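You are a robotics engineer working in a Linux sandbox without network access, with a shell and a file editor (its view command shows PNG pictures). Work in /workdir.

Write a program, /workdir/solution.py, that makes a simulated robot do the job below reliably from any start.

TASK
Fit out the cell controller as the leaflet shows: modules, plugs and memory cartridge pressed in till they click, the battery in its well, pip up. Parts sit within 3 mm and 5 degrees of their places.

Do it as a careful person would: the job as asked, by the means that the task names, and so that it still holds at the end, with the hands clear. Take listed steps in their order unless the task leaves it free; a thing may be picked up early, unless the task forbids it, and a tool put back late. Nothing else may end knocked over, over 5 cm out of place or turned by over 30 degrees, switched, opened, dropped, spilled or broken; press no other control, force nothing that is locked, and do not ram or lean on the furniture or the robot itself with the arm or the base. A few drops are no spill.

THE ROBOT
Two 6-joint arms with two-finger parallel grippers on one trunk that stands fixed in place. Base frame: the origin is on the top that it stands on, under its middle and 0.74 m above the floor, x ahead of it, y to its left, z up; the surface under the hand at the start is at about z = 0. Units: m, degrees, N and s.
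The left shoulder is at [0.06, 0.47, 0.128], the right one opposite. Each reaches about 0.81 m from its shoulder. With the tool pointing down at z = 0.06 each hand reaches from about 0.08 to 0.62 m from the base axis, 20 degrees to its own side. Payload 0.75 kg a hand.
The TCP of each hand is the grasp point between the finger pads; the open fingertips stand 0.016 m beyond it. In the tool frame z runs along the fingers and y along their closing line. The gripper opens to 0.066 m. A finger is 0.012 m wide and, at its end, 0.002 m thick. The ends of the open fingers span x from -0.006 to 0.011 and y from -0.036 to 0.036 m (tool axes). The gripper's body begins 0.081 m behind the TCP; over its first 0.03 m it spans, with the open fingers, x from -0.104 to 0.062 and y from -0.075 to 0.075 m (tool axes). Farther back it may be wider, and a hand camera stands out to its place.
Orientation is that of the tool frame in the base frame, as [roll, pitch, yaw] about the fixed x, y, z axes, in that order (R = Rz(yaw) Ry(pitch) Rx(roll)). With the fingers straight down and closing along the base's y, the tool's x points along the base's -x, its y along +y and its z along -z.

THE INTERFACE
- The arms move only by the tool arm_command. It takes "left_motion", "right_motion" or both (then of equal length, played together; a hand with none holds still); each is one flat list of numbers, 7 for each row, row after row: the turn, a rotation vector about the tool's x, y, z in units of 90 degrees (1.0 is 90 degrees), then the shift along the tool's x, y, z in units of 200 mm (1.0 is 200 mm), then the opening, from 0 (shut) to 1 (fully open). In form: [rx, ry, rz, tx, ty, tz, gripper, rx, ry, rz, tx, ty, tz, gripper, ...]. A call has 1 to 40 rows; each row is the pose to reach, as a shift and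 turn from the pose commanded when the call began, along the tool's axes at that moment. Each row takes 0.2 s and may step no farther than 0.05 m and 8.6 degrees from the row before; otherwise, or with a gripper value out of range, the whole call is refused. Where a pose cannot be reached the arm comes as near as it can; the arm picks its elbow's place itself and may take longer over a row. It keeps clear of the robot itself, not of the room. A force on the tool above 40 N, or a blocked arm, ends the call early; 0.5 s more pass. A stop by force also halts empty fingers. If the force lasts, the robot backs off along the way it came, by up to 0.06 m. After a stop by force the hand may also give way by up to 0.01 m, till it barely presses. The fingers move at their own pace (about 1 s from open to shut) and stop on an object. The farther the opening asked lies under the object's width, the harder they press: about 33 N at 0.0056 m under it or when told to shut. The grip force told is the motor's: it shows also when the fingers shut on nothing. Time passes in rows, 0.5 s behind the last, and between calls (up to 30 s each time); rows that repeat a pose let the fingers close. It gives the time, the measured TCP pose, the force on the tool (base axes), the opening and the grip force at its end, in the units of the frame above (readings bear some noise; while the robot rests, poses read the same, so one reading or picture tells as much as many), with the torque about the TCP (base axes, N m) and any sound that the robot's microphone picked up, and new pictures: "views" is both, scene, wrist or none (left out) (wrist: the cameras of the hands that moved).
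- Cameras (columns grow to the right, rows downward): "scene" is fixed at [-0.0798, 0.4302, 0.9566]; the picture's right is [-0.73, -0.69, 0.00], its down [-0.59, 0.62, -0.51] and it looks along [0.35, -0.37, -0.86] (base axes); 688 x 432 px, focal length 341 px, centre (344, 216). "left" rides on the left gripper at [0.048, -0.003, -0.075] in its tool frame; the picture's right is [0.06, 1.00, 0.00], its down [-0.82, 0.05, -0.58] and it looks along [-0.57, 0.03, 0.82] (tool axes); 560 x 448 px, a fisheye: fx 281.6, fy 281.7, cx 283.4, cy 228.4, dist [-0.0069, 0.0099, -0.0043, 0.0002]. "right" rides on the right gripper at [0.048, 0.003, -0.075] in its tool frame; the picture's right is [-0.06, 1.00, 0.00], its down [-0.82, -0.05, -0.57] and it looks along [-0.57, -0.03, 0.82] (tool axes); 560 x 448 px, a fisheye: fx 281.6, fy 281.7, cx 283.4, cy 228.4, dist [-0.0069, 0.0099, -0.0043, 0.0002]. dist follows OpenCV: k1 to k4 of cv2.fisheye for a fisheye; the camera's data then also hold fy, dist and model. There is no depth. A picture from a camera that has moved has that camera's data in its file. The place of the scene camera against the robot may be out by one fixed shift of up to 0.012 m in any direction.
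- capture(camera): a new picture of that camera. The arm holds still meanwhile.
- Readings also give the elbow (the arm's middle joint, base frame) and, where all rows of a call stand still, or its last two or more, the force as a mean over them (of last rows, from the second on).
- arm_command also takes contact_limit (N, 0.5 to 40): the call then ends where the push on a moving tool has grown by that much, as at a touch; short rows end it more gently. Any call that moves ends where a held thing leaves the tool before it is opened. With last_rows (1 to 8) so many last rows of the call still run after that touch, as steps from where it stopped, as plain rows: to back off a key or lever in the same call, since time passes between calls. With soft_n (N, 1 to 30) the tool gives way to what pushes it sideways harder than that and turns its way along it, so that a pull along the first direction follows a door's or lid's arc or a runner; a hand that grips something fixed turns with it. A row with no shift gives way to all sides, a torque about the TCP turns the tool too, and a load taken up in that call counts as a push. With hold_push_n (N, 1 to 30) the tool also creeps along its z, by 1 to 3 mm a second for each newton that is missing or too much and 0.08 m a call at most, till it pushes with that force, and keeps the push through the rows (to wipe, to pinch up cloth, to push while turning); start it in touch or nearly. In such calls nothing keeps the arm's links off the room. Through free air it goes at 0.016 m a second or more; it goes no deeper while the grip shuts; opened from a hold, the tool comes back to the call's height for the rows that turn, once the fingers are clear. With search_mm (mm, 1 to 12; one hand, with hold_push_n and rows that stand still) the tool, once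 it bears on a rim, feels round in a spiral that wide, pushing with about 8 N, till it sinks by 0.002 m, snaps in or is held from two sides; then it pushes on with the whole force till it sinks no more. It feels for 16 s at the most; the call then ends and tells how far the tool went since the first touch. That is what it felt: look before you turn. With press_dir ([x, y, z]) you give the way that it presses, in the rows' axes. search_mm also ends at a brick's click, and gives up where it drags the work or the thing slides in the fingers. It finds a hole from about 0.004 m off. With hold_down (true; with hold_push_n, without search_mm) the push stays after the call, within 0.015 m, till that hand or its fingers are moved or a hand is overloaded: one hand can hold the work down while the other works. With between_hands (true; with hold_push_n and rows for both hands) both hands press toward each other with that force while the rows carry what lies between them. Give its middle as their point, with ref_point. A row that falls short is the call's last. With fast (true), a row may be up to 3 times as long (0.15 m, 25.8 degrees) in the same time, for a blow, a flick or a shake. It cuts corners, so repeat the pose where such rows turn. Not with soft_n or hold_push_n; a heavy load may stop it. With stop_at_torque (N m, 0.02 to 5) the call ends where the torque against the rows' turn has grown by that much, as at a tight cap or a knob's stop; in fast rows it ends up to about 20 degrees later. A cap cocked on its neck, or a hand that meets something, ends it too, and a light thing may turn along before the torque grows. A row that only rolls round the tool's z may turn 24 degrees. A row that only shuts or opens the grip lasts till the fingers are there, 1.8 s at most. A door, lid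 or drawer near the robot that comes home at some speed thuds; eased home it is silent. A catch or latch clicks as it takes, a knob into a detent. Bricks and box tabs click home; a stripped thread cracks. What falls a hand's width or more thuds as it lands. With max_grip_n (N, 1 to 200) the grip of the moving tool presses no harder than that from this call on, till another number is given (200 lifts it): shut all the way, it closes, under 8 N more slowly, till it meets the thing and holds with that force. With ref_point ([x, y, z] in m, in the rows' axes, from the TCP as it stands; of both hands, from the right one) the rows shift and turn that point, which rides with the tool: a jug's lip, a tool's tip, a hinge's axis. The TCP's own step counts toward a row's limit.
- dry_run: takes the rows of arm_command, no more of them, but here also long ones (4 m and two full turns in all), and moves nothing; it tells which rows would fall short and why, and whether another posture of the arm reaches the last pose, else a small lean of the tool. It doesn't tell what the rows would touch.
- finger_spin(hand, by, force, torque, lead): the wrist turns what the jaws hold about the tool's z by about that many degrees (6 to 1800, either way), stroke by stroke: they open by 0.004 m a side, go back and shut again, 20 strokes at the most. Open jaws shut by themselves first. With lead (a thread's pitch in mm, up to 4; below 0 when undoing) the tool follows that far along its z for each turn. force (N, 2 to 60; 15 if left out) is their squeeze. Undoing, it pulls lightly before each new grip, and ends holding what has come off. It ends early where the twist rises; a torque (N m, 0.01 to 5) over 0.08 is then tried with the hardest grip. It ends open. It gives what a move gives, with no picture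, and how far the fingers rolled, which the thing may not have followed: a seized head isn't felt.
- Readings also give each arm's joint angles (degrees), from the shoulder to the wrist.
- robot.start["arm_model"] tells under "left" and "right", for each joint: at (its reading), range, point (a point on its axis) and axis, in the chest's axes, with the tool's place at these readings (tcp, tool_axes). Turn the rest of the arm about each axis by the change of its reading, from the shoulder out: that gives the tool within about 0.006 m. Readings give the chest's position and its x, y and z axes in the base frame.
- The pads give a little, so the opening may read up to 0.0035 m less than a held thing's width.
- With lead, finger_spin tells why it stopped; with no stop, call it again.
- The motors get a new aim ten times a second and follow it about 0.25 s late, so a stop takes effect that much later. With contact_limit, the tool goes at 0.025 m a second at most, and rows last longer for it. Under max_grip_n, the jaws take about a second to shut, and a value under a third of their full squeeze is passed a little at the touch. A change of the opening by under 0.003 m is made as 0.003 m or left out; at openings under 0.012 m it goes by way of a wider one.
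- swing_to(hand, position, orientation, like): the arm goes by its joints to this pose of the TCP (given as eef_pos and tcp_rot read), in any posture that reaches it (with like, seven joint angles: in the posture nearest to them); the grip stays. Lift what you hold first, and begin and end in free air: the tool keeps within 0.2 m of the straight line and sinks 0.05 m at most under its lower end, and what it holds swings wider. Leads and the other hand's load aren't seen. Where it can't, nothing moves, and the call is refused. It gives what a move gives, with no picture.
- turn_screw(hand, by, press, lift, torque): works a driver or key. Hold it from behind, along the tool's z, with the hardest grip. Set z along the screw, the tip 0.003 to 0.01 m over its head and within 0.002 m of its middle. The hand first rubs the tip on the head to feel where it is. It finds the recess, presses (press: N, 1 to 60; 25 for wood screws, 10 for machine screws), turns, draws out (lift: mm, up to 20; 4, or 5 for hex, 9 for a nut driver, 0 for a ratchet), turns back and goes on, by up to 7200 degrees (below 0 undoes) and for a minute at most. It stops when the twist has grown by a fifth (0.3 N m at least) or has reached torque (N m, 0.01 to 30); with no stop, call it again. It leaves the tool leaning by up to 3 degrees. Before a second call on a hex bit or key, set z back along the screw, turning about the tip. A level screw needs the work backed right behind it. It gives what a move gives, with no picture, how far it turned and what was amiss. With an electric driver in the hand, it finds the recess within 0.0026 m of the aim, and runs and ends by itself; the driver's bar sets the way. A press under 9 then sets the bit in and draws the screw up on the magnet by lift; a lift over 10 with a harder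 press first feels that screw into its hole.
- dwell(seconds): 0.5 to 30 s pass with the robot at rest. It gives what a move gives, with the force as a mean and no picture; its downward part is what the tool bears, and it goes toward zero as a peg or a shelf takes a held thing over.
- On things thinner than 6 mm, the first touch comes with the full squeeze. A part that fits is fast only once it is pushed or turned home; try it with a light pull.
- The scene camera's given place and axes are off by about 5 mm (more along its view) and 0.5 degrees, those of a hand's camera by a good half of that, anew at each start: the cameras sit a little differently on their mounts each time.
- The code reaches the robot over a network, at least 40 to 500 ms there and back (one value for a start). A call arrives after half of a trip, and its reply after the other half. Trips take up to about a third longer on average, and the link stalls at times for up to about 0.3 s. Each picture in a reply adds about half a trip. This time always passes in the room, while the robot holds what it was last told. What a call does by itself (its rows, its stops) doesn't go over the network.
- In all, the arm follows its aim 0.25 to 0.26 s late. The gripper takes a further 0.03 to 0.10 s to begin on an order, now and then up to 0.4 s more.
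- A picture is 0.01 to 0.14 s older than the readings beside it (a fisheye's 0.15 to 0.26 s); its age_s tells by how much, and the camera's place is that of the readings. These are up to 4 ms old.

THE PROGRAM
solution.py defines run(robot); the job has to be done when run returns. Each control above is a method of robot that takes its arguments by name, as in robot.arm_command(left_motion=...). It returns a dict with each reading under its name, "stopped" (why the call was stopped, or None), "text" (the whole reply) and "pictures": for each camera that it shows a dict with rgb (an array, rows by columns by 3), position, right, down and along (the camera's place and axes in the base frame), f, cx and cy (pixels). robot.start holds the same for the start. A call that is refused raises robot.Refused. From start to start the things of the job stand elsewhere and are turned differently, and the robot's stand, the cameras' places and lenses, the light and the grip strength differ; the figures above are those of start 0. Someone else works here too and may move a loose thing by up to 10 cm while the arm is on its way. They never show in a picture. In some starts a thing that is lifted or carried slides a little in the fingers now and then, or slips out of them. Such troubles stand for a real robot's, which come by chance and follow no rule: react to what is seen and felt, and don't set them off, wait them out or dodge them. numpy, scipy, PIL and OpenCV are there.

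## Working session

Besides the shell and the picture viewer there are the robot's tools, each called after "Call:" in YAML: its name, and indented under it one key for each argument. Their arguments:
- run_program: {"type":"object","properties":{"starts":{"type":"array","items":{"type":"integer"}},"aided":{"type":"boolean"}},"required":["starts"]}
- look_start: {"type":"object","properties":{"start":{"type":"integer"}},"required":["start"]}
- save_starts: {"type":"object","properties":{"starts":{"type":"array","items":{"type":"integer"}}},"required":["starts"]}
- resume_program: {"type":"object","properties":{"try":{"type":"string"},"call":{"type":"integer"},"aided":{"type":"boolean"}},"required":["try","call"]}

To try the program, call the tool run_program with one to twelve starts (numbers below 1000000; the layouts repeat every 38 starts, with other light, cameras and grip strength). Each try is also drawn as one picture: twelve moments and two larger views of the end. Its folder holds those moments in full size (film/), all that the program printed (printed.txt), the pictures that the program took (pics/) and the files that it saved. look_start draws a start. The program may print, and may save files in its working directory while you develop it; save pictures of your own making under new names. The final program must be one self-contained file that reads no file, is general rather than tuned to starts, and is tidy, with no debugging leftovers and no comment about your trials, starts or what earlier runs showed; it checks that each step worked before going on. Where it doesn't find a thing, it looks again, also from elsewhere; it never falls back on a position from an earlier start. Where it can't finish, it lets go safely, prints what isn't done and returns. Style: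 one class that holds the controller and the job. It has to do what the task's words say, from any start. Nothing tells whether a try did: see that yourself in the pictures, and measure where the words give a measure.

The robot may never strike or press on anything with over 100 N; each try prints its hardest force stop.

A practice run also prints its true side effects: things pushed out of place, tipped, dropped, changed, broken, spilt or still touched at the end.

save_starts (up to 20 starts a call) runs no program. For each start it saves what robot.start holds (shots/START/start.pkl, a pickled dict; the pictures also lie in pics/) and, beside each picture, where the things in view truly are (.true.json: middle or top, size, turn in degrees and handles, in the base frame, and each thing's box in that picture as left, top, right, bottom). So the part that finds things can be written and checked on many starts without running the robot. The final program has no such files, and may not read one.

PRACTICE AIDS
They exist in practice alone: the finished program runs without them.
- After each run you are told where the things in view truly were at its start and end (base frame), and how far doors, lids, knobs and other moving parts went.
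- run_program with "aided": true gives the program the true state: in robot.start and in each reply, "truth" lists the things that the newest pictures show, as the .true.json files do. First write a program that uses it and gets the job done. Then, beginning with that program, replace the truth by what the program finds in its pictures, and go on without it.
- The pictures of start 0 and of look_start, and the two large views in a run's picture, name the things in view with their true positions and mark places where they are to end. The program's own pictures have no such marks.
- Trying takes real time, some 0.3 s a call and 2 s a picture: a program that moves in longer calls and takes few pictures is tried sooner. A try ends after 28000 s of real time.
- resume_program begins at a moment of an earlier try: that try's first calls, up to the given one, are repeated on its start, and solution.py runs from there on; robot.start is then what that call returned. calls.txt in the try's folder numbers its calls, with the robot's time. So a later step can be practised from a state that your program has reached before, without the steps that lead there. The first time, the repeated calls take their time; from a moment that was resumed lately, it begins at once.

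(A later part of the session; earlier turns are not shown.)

View /workdir/tmp/m.png

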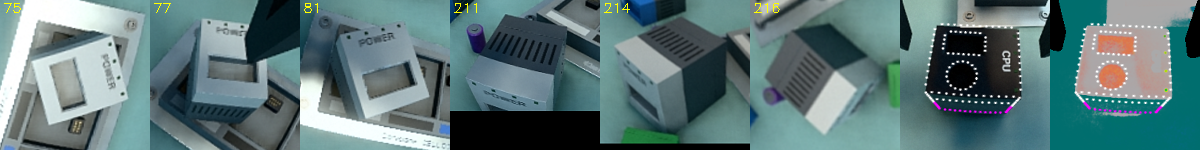

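```bash
cd /workdir && wc -l src/*.py && cat dev/build.sh && cat src/a_head.py src/b_arm.py
```

```text
  203 src/a_head.py
  292 src/b_arm.py
  202 src/c_eye.py
  187 src/d_parts.py
  234 src/e_find.py
  171 src/f_plan.py
  358 src/g_work.py
 1647 total
#!/bin/bash
# usage: build.sh [extra files...]  -> traced solution ; build.sh final -> clean solution
cd /workdir
if [ "$1" = final ]; then cat src/*.py | grep -v '#D$' > solution.py; else cat src/*.py dev/trace.py "$@" > solution.py; fi
python3 -m py_compile solution.py && wc -l solution.py
"""Fits out the cell controller: modules, battery, cartridge and plugs, in the leaflet's order."""
import cv2
import numpy as np
from scipy.spatial.transform import Rotation

MM = 0.001
HANDS = ("left", "right")
X, Y, Z = np.eye(3)

# The arms. Joint angles are in degrees, with the right arm's signs.
SHOULDER = {"left": np.array([0.06, 0.47, 0.128]), "right": np.array([0.06, -0.47, 0.128])}
JOINT_AXES = (2, 1, 1, 0, 1, 0)
LINKS = np.array([(0, 0, 0), (0.05955, 0, 0.3), (0.3, 0, 0), (0, 0, 0), (0, 0, 0), (0.1997, 0, 0)])
FLANGE = np.array([[0, 0, 1.0], [0, 1, 0], [-1, 0, 0]])
DOWN = np.diag([-1.0, 1.0, -1.0])
JOINT_MIN = np.array([-165, -80, 15, -115, 14, -168])
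JOINT_MAX = np.array([165, 65, 170, 115, 121, 168])
JOINT_COMFORT = np.array([10, 10, 28, 10, 10, 10])  # degrees from a limit at which a joint is at ease
SOFTNESS = np.array([0.2, 0.153, 0.127, 0.6, 0.3, 0.5])  # degrees per N m
FRICTION = np.array([0.11, 0.12, 0.38, 0.16, 0.2, 0.15])  # degrees of lag, unloaded
BACKLASH = np.array([0.02, 0.04, 0.1, 0.1, 0.09, 0.05])
RUN_UP = np.array([0.15, 0.2, 0.3, 0.3, 0.3, 0.25])  # degrees that take up both
# Spread of what is calibrated for each arm: joint offsets, camera mount, seat of the arm.
ARM_SPREAD = np.array([1.2, 0.7, 0.7, 3, 2, 4] + [2, 2.5, 4, 0.25, 0.25, 0.2] + [1, 1.5, 1, 0.3, 0.3, 0.01])
TWIST_UNIT = np.array([MM] * 3 + [np.pi / 180] * 3)

# The hand, in mm along the tool's axes. A finger's sections: z, x from, x to, y from, y to (beyond its pad).
FINGER = np.array([(16.5, -3, 6.5, 0, 2.5), (0, -8.5, 9, 0.5, 10), (-20, -15, 15, 2, 19), (-35, -21, 22, 3, 26),
                   (-52, -28, 29, 4, 33), (-80, -35, 28, 5, 33)], float)
# The rest: outline in x and z, half its width in y, and how densely it is sampled.
HAND_BODY = (([(-36, -80), (26, -80), (26, -112), (-36, -112)], 75, 14),
             ([(-36, -105), (-55, -100), (-86, -82), (-113, -122), (-80, -142), (-36, -128)], 23, 12),
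             ([(26, -84), (40, -78), (52, -73), (62, -88), (46, -96), (26, -91)], 9, 10),
             ([(-40, -112), (32, -112), (32, -235), (-40, -235)], 38, 26))

# The parts: size in mm when upright, with the longer side along y; colour; height of the coloured cap.
PARTS = {"power module": ((44, 52, 58), "light", 18), "processor module": ((44, 52, 58), "dark", 18),
         "input module": ((26, 52, 58), "blue", 18), "output module": ((26, 52, 58), "red", 18),
         "analogue module": ((26, 52, 58), "green", 18), "safety module": ((26, 52, 58), "yellow", 18),
         "backup battery": ((14, 14, 25), "purple", 25), "orange supply plug": ((14, 30, 20), "orange", 20),
         "memory cartridge": ((12, 22, 26), "white", 26), "blue terminal plug": ((14, 32, 20), "blue", 20),
         "red terminal plug": ((14, 32, 20), "red", 20), "green terminal plug": ((14, 32, 20), "green", 20),
         "yellow terminal plug": ((14, 32, 20), "yellow", 20)}
HALF = {name: np.array(part[0]) * MM / 2 for name, part in PARTS.items()}
CORNERS = np.array([(x, y, z) for x in (-1, 1) for y in (-1, 1) for z in (-1, 1)], float)

# How a part may rest: the turn from upright.
RESTS = {"upright": np.eye(3), "side": np.array([[0, 0, -1.0], [0, 1, 0], [1, 0, 0]]),
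         "edge": np.array([[1.0, 0, 0], [0, 0, -1], [0, 1, 0]]), "head": np.diag([1.0, -1, -1])}

# Colours are told apart by linear scores of a pixel's tint: red less green, blue less green, and green, against the table.
COLOURS = {"table": (0, 0, 0, 0), "grey": (94, 50, -18, -7.7), "blue": (19, 126, 7, -10.5), "red": (117, 52, -25, -19.7),
           "green": (-26, -33, -4, -8.3), "yellow": (44, -23, -15, -11.6), "orange": (104, 15, -28, -20.3),
           "purple": (79, 112, -12, -13.2)}

# The rack, in mm: x along the slots, y from the labels to the back, z up from the table.
SLOTS = {"power": -86.5, "processor": -37.5, "input": 2.5, "output": 33.5, "analogue": 64.5, "safety": 95.5}
SLOT_WIDTHS = (44, 44, 26, 26, 26, 26)
LABELS = ("light", "dark", "blue", "red", "green", "yellow")
RACK_TOP, RACK_FLOOR, MODULE_TOP = 22.3, 12.2, 70.2
# Where each part belongs: its slot, the place of its middle from that slot's, and its turn.
SEATS = {"power module": ("power", 0, 0, 41.2, 0), "processor module": ("processor", 0, 0, 41.2, 0),
         "input module": ("input", 0, 0, 41.2, 0), "output module": ("output", 0, 0, 41.2, 0),
         "analogue module": ("analogue", 0, 0, 41.2, 0), "safety module": ("safety", 0, 0, 41.2, 0),
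         "backup battery": ("processor", 10.8, -6.7, 75, 0), "orange supply plug": ("power", 0, -8, 72.2, 90),
         "memory cartridge": ("processor", -9.5, -6.7, 75.2, 0), "blue terminal plug": ("input", 0, -6.1, 72.2, 0),
         "red terminal plug": ("output", 0, -6.1, 72.2, 0), "green terminal plug": ("analogue", 0, -6.1, 72.2, 0),
         "yellow terminal plug": ("safety", 0, -6.1, 72.2, 0)}
# How far below its top the fingertips take an upright part, in mm.
GRIP_DEPTH = {"module": 26, "battery": 13, "plug": 8.5, "cartridge": 13}
# A part is turned a quarter by taking it with the hand at one of these tilts and setting it down at the other.
TURNING_TILTS = (35, -55)
# The step in red, green and blue on passing into an area of that colour.
STEPS = {"blue": (-1, 0, 1), "red": (1, -0.5, -0.5), "green": (-0.6, 1, -0.4), "yellow": (0.6, 0.4, -1),
         "light": (1, 1, 1), "dark": (-1, -1, -1), "metal": (1, -0.5, -0.5), "white": (-1, 0, 1), "any": (0, 0, 0)}


def pose(position=(0, 0, 0), axes=np.eye(3)):
    T = np.eye(4)
    T[:3, :3], T[:3, 3] = axes, position
    return T


def inv(T):
    return pose(-T[:3, :3].T @ T[:3, 3], T[:3, :3].T)


def apply(T, points):
    return points @ T[:3, :3].T + T[:3, 3]


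def unit(v):
    return v / (np.linalg.norm(v, axis=-1, keepdims=True) + 1e-12)


def turn(axis, degrees):
    return cv2.Rodrigues(np.radians(degrees) * np.asarray(axis, float))[0]


def from_twist(twist):
    return pose(twist[:3], cv2.Rodrigues(np.asarray(twist[3:], float))[0])


def to_twist(T):
    return np.r_[T[:3, 3], Rotation.from_matrix(T[:3, :3]).as_rotvec()]


def adjoint(T):
    A = np.zeros((6, 6))
    A[:3, :3] = A[3:, 3:] = T[:3, :3]
    A[:3, 3:] = np.cross(T[:3, 3], T[:3, :3].T).T
    return A


def spread(sigmas, T=np.eye(4)):
    """Covariance of a twist, from its sigmas in mm and degrees along the axes of T."""
    A = adjoint(T) * (TWIST_UNIT * sigmas)
    return A @ A.T


def heading(v):
    return np.degrees(np.arctan2(v[1], v[0]))


def chain(q):
    """Joint points, joint axes and tool pose, from the shoulder."""
    point, R, points, axes = np.zeros(3), np.eye(3), [], []
    for axis, angle, link in zip(JOINT_AXES, q - (0, 0, 90, 0, 0, 0), LINKS):
        points.append(point)
        axes.append(R[:, axis])
        R = R @ turn((X, Y, Z)[axis], angle)
        point = point + R @ link
    return np.array(points), np.array(axes), pose(point, R @ FLANGE)


def solve_joints(T):
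    """Joint angles for a tool pose given from the shoulder; the arm stretches where that is too far."""
    wrist = T[:3, 3] - LINKS[5, 0] * T[:3, 2]
    out, far = np.hypot(*wrist[:2]), np.linalg.norm(wrist)
    upper, fore = np.linalg.norm(LINKS[1]), LINKS[2, 0]
    lean = np.arctan2(out, wrist[2]) - np.arccos(min(1, (upper ** 2 + far ** 2 - fore ** 2) / (2 * upper * far)))
    shoulder = np.degrees(lean - np.arctan2(LINKS[1, 0], LINKS[1, 2]))
    forearm = np.degrees(np.arctan2(out - upper * np.sin(lean), wrist[2] - upper * np.cos(lean)))
    M = (turn(Z, heading(wrist)) @ turn(Y, forearm - 90)).T @ T[:3, :3] @ FLANGE.T
    wrist_angles = np.arctan2(M[1, 0], -M[2, 0]), np.arccos(np.clip(M[0, 0], -1, 1)), np.arctan2(M[0, 1], M[0, 2])
    return np.r_[heading(wrist), shoulder, forearm - shoulder, np.degrees(wrist_angles)]


def outline(x0, x1, y0, y1, z, colour="any", step=4):
    """Edge samples round a rectangle given in mm: point, direction, way inward and colour step."""
    corners = np.array([(x0, y0, z), (x1, y0, z), (x1, y1, z), (x0, y1, z)], float)
    return np.vstack([edge(a, b, np.cross(Z, b - a), colour, step) for a, b in zip(corners, np.roll(corners, -1, 0))])


def edge(a, b, inward, colour="any", step=4):
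    length = np.linalg.norm(b - a)
    count = max(1, int((length - 2) / step))
    points = (a + b) / 2 + np.outer((np.arange(count) - (count - 1) / 2) * step, (b - a) / length)
    return np.c_[points * MM, np.tile(np.r_[unit(b - a), unit(inward), unit(np.array(STEPS[colour], float))], (count, 1))]


def circle(x, y, z, radius, colour="any", count=8):
    """Edge samples round a circle given in mm."""
    outward = np.array([turn(Z, 360 * i / count)[:, 0] for i in range(count)])
    step = np.tile(unit(np.array(STEPS[colour], float)), (count, 1))
    return np.c_[((x, y, z) + radius * outward) * MM, np.cross(Z, outward), -outward, step]


def box(x0, x1, y0, y1, z0, z1):
    return np.array([(x0, y0, z0), (x1, y1, z1)]) * MM


def moved_edges(T, edges):
    return np.c_[apply(T, edges[:, :3]), edges[:, 3:6] @ T[:3, :3].T, edges[:, 6:9] @ T[:3, :3].T, edges[:, 9:]]


def swing(start, end):
    """The shortest turn from one direction to another."""
    axis = np.cross(start, end)
    return turn(unit(axis), np.degrees(np.arctan2(np.linalg.norm(axis), start @ end)))


def levelled(axes):
    """The nearest axes of which one is upright."""
    up = axes[:, np.argmax(abs(axes[2]))]
    return swing(up * np.sign(up[2]), Z) @ axes


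def resampled(points, step):
    """Points along a polyline, no farther apart than step."""
    points = np.asarray(points, float)
    runs = [np.linspace(a, b, int(np.ceil(np.linalg.norm(b - a) / step)), endpoint=False) for a, b in zip(points, points[1:])]
    return np.vstack(runs + [points[-1:]])


HALF_TURN = pose(axes=turn(Z, 180))
LEAFLET_FACE = pose((0, -0.0965, 0), turn(X, 63))


class Trouble(Exception):
    """A step has not worked."""


class Fitter:
    def __init__(self, robot):
        self.robot = robot
        self.reply = robot.start
        self.random = np.random.default_rng(0)
        self.errors = {h: np.zeros(18) for h in HANDS}
        self.covariance = np.diag(np.r_[ARM_SPREAD, ARM_SPREAD, 100, 100, 20] ** 2)
        self.mount = {h: inv(self.told_pose(h)) @ self.told_camera(robot.start["pictures"][h]) for h in HANDS}
        self.reading = {h: self.told_joints(h) for h in HANDS}
        self.command = {h: self.reading[h].copy() for h in HANDS}
        self.way = {h: np.zeros(6) for h in HANDS}
        self.lash = {h: np.zeros(6) for h in HANDS}
        self.opening = {h: 1.0 for h in HANDS}
        self.table_colour = {h: np.float32([120, 166, 170]) for h in HANDS}
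        self.finger_points, self.body_points = self.hand_model()
        self.adrift = set(HANDS)  # arms whose command is not known
        self.working = "right"  # the arm that is not parked
        self.sightings = []
        self.rack = self.leaflet = None
        self.where = {}  # poses of the parts that stand or lie somewhere
        self.last_seen = {}  # places of the parts that have gone missing
        self.inspected, self.tumbled, self.fitted = set(), set(), []
        self.load = None  # the part in the working hand
        self.grip = self.first_grip = self.origin = None
        self.grip_score = 0  # how well the picture showed the first grip
        self.snapped = False

    # ---------------------------------------------------------------- where the arms are

    def told_pose(self, hand):
        axes = Rotation.from_euler("xyz", self.reply[hand + "_tcp_rot"], degrees=True).as_matrix()
        return pose(self.reply[hand + "_eef_pos"], axes)

    def told_joints(self, hand):
        return solve_joints(pose(-SHOULDER[hand]) @ self.told_pose(hand))

    @staticmethod
    def told_camera(picture):
        u, _, vt = np.linalg.svd(np.array([picture["right"], picture["down"], picture["along"]]).T)
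        return pose(picture["position"], u @ vt)

    def seat(self, hand):
        return pose(SHOULDER[hand]) @ from_twist(self.errors[hand][12:] * TWIST_UNIT)

    def lens(self, hand):
        """The camera in the tool's frame."""
        return self.mount[hand] @ from_twist(self.errors[hand][6:12] * TWIST_UNIT)

    def joints(self, hand):
        """The true joint angles."""
        return self.reading[hand] + self.lash[hand] + self.errors[hand][:6]

    def tool(self, hand, q=None):
        return self.seat(hand) @ chain(self.joints(hand) if q is None else q)[2]

    def joints_for(self, hand, T):
        return solve_joints(inv(self.seat(hand)) @ T)

    def slack(self, hand, q):
        """How far the joints are from their limits: nought at a limit, one or more at ease."""
        read = q - self.errors[hand][:6]
        return (np.minimum(read - JOINT_MIN, JOINT_MAX - read) / JOINT_COMFORT).min()

    # ---------------------------------------------------------------- moving

    def take(self, reply):
        self.reply = reply
        self.snapped |= any("snap" in line or "click" in line for line in reply["text"].splitlines() if line.startswith("heard"))
        for hand in HANDS:
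            now = self.told_joints(hand)
            self.lash[hand] = np.clip(self.lash[hand] - (now - self.reading[hand]), -BACKLASH, BACKLASH)
            self.reading[hand] = now
        return reply

    def order_for(self, hand, q, way, force=np.zeros(3)):
        """The joint command that brings the soft joints to q, moving that way and pressing with that force."""
        points, axes, T = chain(q)
        loads = ((7.8, (points[1] + points[2]) / 2, 2), (7.4, (points[2] + points[4]) / 2, 3),
                 (8.8, T[:3, 3] - 0.11 * T[:3, 2], 6))
        torque = (np.cross(T[:3, 3] - points, -force) * axes).sum(1)
        for weight, centre, carriers in loads:
            torque[:carriers] += (np.cross(centre - points, -weight * Z) * axes).sum(1)[:carriers]
        lag = FRICTION + BACKLASH + np.array([0, 0.09, 0, 0, 0, 0]) * abs(torque)
        return q - self.errors[hand][:6] - SOFTNESS * torque + lag * way

    def rows(self, hand, orders):
        """Joint commands as the rows of a call."""
        back, rows, turned = inv(chain(self.command[hand])[2]), [], np.zeros(3)
        for order in orders:
            twist = to_twist(back @ chain(order)[2])
            turned = min(twist[3:], twist[3:] - 2 * np.pi * unit(twist[3:]), key=lambda v: np.linalg.norm(v - turned))
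            rows += [*turned / (np.pi / 2), *twist[:3] / 0.2, self.opening[hand]]
        return {hand + "_motion": [float(v) for v in rows]}

    def send(self, hand, wanted, views="none", **options):
        """Plays joint commands, in as many rows and calls as they need; tells whether all were played."""
        orders = [self.command[hand]]
        for order in wanted:
            step = to_twist(inv(chain(orders[-1])[2]) @ chain(order)[2])
            count = 1 + int(max(np.linalg.norm(step[:3]) / 0.047, np.linalg.norm(step[3:]) / 0.144))
            orders += list(np.linspace(orders[-1], order, count + 1)[1:])
        for first in range(1, len(orders), 40):
            part = orders[first:first + 40]
            self.take(self.robot.arm_command(views=views if first + 40 >= len(orders) else "none", **self.rows(hand, part), **options))
            self.command[hand] = part[-1]
            if self.reply["stopped"] or "out of reach" in self.reply["text"]:
                self.command[hand] = self.order_for(hand, self.joints(hand), 0)
                self.adrift.add(hand)
                return False
        return True

    def accepted(self, hand, path):
        """Whether the robot would go along that path to its end."""
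        orders = [self.order_for(hand, path[int(i)], 0) for i in np.linspace(0, len(path) - 1, 40)]
        return "fall short" not in self.robot.dry_run(**self.rows(hand, orders))["text"]

    def follow(self, hand, path, speed=1.0, **options):
        """Moves along a dense list of joint angles that begins where the arm is, easing to a halt."""
        poses = [chain(q)[2] for q in path]
        steps = np.array([to_twist(inv(a) @ b) for a, b in zip(poses, poses[1:])])
        cost = np.maximum(np.linalg.norm(steps[:, :3], axis=1) / 0.034, np.linalg.norm(steps[:, 3:], axis=1) / 0.115)
        length = np.r_[0, np.cumsum(cost / speed + 1e-9)]
        marks = np.linspace(0, 1, int(np.ceil(length[-1] + 0.5)) + 1)[1:]
        marks = np.r_[marks[:-1], 1 - 0.5 * marks[0], 1 - 0.15 * marks[0], 1, 1] * length[-1]
        orders, anchor = [], path[0]
        for q in np.array([np.interp(marks, length, column) for column in np.transpose(path)]).T:
            moved = abs(q - anchor) > 0.06
            self.way[hand] = np.where(moved, np.sign(q - anchor), self.way[hand])
            anchor = np.where(moved, q, anchor)
            orders.append(self.order_for(hand, q, self.way[hand]))
        return self.send(hand, orders, **options)

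    def line(self, hand, start, end, count=12):
        twist = to_twist(inv(start) @ end)
        return [self.joints_for(hand, start @ from_twist(twist * s)) for s in np.linspace(0, 1, count + 1)]

    def slide(self, hand, T, speed=0.5, **options):
        self.resume_control(hand)
        return self.follow(hand, self.line(hand, self.tool(hand), T), speed, **options)

    def settle(self, hand, q, way, **options):
        """Comes to q with each joint moving the given way, so that friction and backlash act alike each time."""
        orders = [self.order_for(hand, q - way * RUN_UP, -way)] * 2
        orders += [self.order_for(hand, q - share * way * RUN_UP, way) for share in (1, 0.6, 0.3, 0.1, 0, 0)]
        self.way[hand] = way
        self.require(self.send(hand, orders, **options))

    def set_fingers(self, hand, width, **options):
        self.resume_control(hand)
        self.opening[hand] = float(min(width / 0.066, 1))
        self.send(hand, [self.command[hand]] * 2, **options)

    def relax(self, hand):
        """Takes the push off the hand where it stands."""
        self.resume_control(hand)
        self.send(hand, [self.order_for(hand, self.joints(hand), 0, -2 * Z)] * 2)

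    def resume_control(self, hand):
        """After a stop, gives the arm an absolute aim where it stands, so that its command is known again."""
        if hand not in self.adrift:
            return
        self.command[hand] = self.order_for(hand, self.joints(hand), 0)
        T = pose(SHOULDER[hand]) @ chain(self.command[hand])[2]
        angles = Rotation.from_matrix(T[:3, :3]).as_euler("xyz", degrees=True)
        self.take(self.robot.swing_to(hand=hand, position=T[:3, 3].tolist(), orientation=angles.tolist()))
        self.way[hand] = np.zeros(6)
        self.adrift.discard(hand)

    # ---------------------------------------------------------------- keeping clear

    @staticmethod
    def hand_model():
        sections = resampled(FINGER, 9)
        finger = [(x, y, z) for z, x0, x1, y0, y1 in sections for y in (y0, y1) for x in np.linspace(x0, x1, 2 + int((x1 - x0) / 14))]
        body = [(x, y, z) for profile, half, step in HAND_BODY for x, z in resampled(profile + profile[:1], step)
                for y in np.linspace(-half, half, 2 + int(2 * half / step))]
        return np.array(finger) * MM, np.array(body) * MM

    def fingers(self, width):
        one = self.finger_points + width / 2 * Y
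        return one, one * (1, -1, 1)

    def obstacles(self, hand, ignore=()):
        """What the hand has to keep clear of, as prisms: inverse poses, half sizes and corner radii."""
        prisms = [(pose(), (0, 0, 0.055), 0.052), (pose(), (0, 0, 0.125), 0.042), (pose(), (0, 0, 1), 0.026)]
        for side in HANDS:
            foot = pose(SHOULDER[side] * (1, 1, 0))
            prisms += [(foot, (0, 0, 0.022), 0.103), (foot, (0, 0, 0.17), 0.066)]
        prisms.append((self.parking(HANDS[hand == "left"]) @ pose((-0.025, 0, -0.11)), (0.09, 0.078, 0.13), 0))
        if self.rack is not None:
            prisms += [(self.rack @ pose((0, -0.004, 0)), (0.116, 0.038, RACK_TOP * MM), 0),
                       (self.rack @ pose((0, -0.0025, 0)), (0.14, 0.053, 0.005), 0),
                       (pose(self.rack[:3, 3] + 0.88 * Y), (2, 0.2, 1), 0), (pose(self.rack[:3, 3] + 0.75 * X), (0.2, 2, 1), 0)]
        if self.leaflet is not None:
            prisms += [(self.leaflet @ LEAFLET_FACE @ pose((0, 0.15, -0.02)), (0.22, 0.16, 0.028), 0),
                       (self.leaflet @ pose((0, 0.01, 0)), (0.22, 0.1, 0.02), 0),
                       (self.leaflet @ pose((0, 0.05, 0.08)), (0.22, 0.06, 0.08), 0)]
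        prisms += [(T, HALF[name], 0) for name, T in self.where.items() if name not in ignore]
        if set(self.missing()) - set(ignore):
            prisms.append((pose(), (1, 1, 0.06), 0))
        return np.array([inv(p[0]) for p in prisms]), np.array([p[1] for p in prisms]), np.array([p[2] for p in prisms])

    def clearance(self, hand, q, obstacles, width=0.066, load=None):
        """How much nearer the arm could come to things, and to the table; load: points of a held part in the tool's frame."""
        points, axes, T = chain(q)
        own, upper = apply(T, np.vstack([*self.fingers(0.066), self.body_points])), unit(points[2])
        to_arm = np.linalg.norm(own - np.outer(np.clip(own @ upper, 0, 0.26), upper), axis=1).min() - 0.04
        to_base = np.hypot(np.maximum(np.hypot(own[:, 0], own[:, 1]) - 0.103, 0), np.maximum(own[:, 2] + 0.05, 0)).min() - MM
        local = np.vstack([*self.fingers(width), self.body_points] + ([] if load is None else [load]))
        margin = np.clip(0.0015 + 0.05 * (0.016 - local[:, 2]), 0.0015, 0.006)
        local = apply(T, local)
        elbow = points[2] - LINKS[1, 0] * np.cross(axes[1], upper)
        cloud = apply(self.seat(hand), np.vstack([local, np.linspace(points[4], points[2], 10), elbow]))
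        margin = np.r_[margin, [0.04] * 10, 0.035]
        places, halves, radii = obstacles
        middle = apply(self.seat(hand) @ T, -0.1 * Z)
        near = np.linalg.norm(np.maximum(abs(places[:, :3, :3] @ middle + places[:, :3, 3]) - halves, 0), axis=1) - radii
        near = (near < 0.21) | (halves[:, 2] > 0.1)
        beyond = np.maximum(abs(places[near, :3, :3] @ cloud.T + places[near, :3, 3:]) - halves[near, :, None], 0)
        across = np.maximum(np.hypot(beyond[:, 0], beyond[:, 1]) - radii[near, None], 0)
        return min((np.hypot(across, beyond[:, 2]) - margin).min(), to_arm, to_base), (cloud[:, 2] - margin).min()

    @staticmethod
    def bulk(name, grip):
        return apply(grip, np.array([(x, y, z) for x in (-1, 0, 1) for y in (-1, -0.5, 0, 0.5, 1) for z in (-1, 0, 1)]) * HALF[name])

    @staticmethod
    def distance(points, obstacles):
        """How far each point is from the nearest obstacle."""
        nearest = np.inf
        for place, half, radius in zip(*obstacles):
            x, y, z = np.moveaxis(np.maximum(abs(apply(place, points)) - half, 0), -1, 0)
            nearest = np.minimum(nearest, np.hypot(np.maximum(np.hypot(x, y) - radius, 0), z))
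        return nearest

    def on_table(self, points, margin=0.0):
        x, y, _ = np.moveaxis(points - self.rack[:3, 3], -1, 0)
        return (points[..., 0] > margin - 0.1) & (x < 0.52 - margin) & (abs(y) < 0.62 - margin)

    def route(self, hand, start, goal, obstacles, width=0.066, load=None):
        """A clear way between two sets of joint angles: direct, or else over the top."""
        ends = [min(self.clearance(hand, q, obstacles, width, load)) for q in (start, goal)]
        poses = self.tool(hand, start), self.tool(hand, goal)
        low, high = JOINT_MIN + self.errors[hand][:6], JOINT_MAX + self.errors[hand][:6]
        scale = np.array([1, 1, 1, 0.6, 0.6, 0.3])
        for room in (0.02, 0.004):
            for rise, pull in ((0, 0), (0.03, 0), (0.07, 0), (0.07, 0.3), (0.14, 0.3), (0.2, 0.6), (0.3, 0.9), (0.3, 0.2)):
                top = min(max(T[2, 3] for T in poses) + rise, 0.36)
                vias = [self.joints_for(hand, pose((pull * (0.26 - T[0, 3]), 0, max(top - T[2, 3], 0))) @ T) for T in poses]
                stops = [start, *np.clip(vias, low, high), goal] if rise else [start, goal]
                path = resampled(stops * scale, 2.0) / scale
                count = np.arange(len(path))
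                wanted = np.minimum(room, np.minimum(ends[0] + room / 10 * count, ends[1] + room / 10 * count[::-1]) - 0.002)
                if all(min(self.clearance(hand, path[i], obstacles, width, load)) > wanted[i] for i in self.random.permutation(count)):
                    return path
        return None

    def travel(self, hand, T, **options):
        self.resume_control(hand)
        path = self.route(hand, self.joints(hand), self.joints_for(hand, T), self.obstacles(hand),
                          max(0.066 * self.opening[hand], self.reply[hand + "_grip_width"]),
                          self.load and self.bulk(self.load, self.grip))
        if path is None:
            raise Trouble("there is no clear way")
        self.require(self.follow(hand, path, **options))

    @staticmethod
    def parking(hand):
        return pose((0.25, SHOULDER[hand][1], 0.25), DOWN)

    def park(self):
        if np.linalg.norm(to_twist(inv(self.tool(self.working)) @ self.parking(self.working)) / TWIST_UNIT) > 12:
            self.travel(self.working, self.parking(self.working))

    def take_turn(self, hand):
        """Parks the other arm."""
        if hand != self.working:
            self.park()
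            self.working = hand
        self.resume_control(hand)

    def widen(self, hand, width):
        """Sets the opening for the next journey; rises first where the fingers have no room for it."""
        if width > self.reply[hand + "_grip_width"] + 0.003 and self.tool(hand)[2, 3] < 0.14:
            if min(self.clearance(hand, self.joints(hand), self.obstacles(hand), width)) < 0.002:
                self.require(self.slide(hand, pose(0.05 * Z) @ self.tool(hand)))
        self.opening[hand] = float(min(width / 0.066, 1))

    def require(self, done):
        if not done:
            raise Trouble(self.reply["stopped"] or "the arm has fallen short")
```

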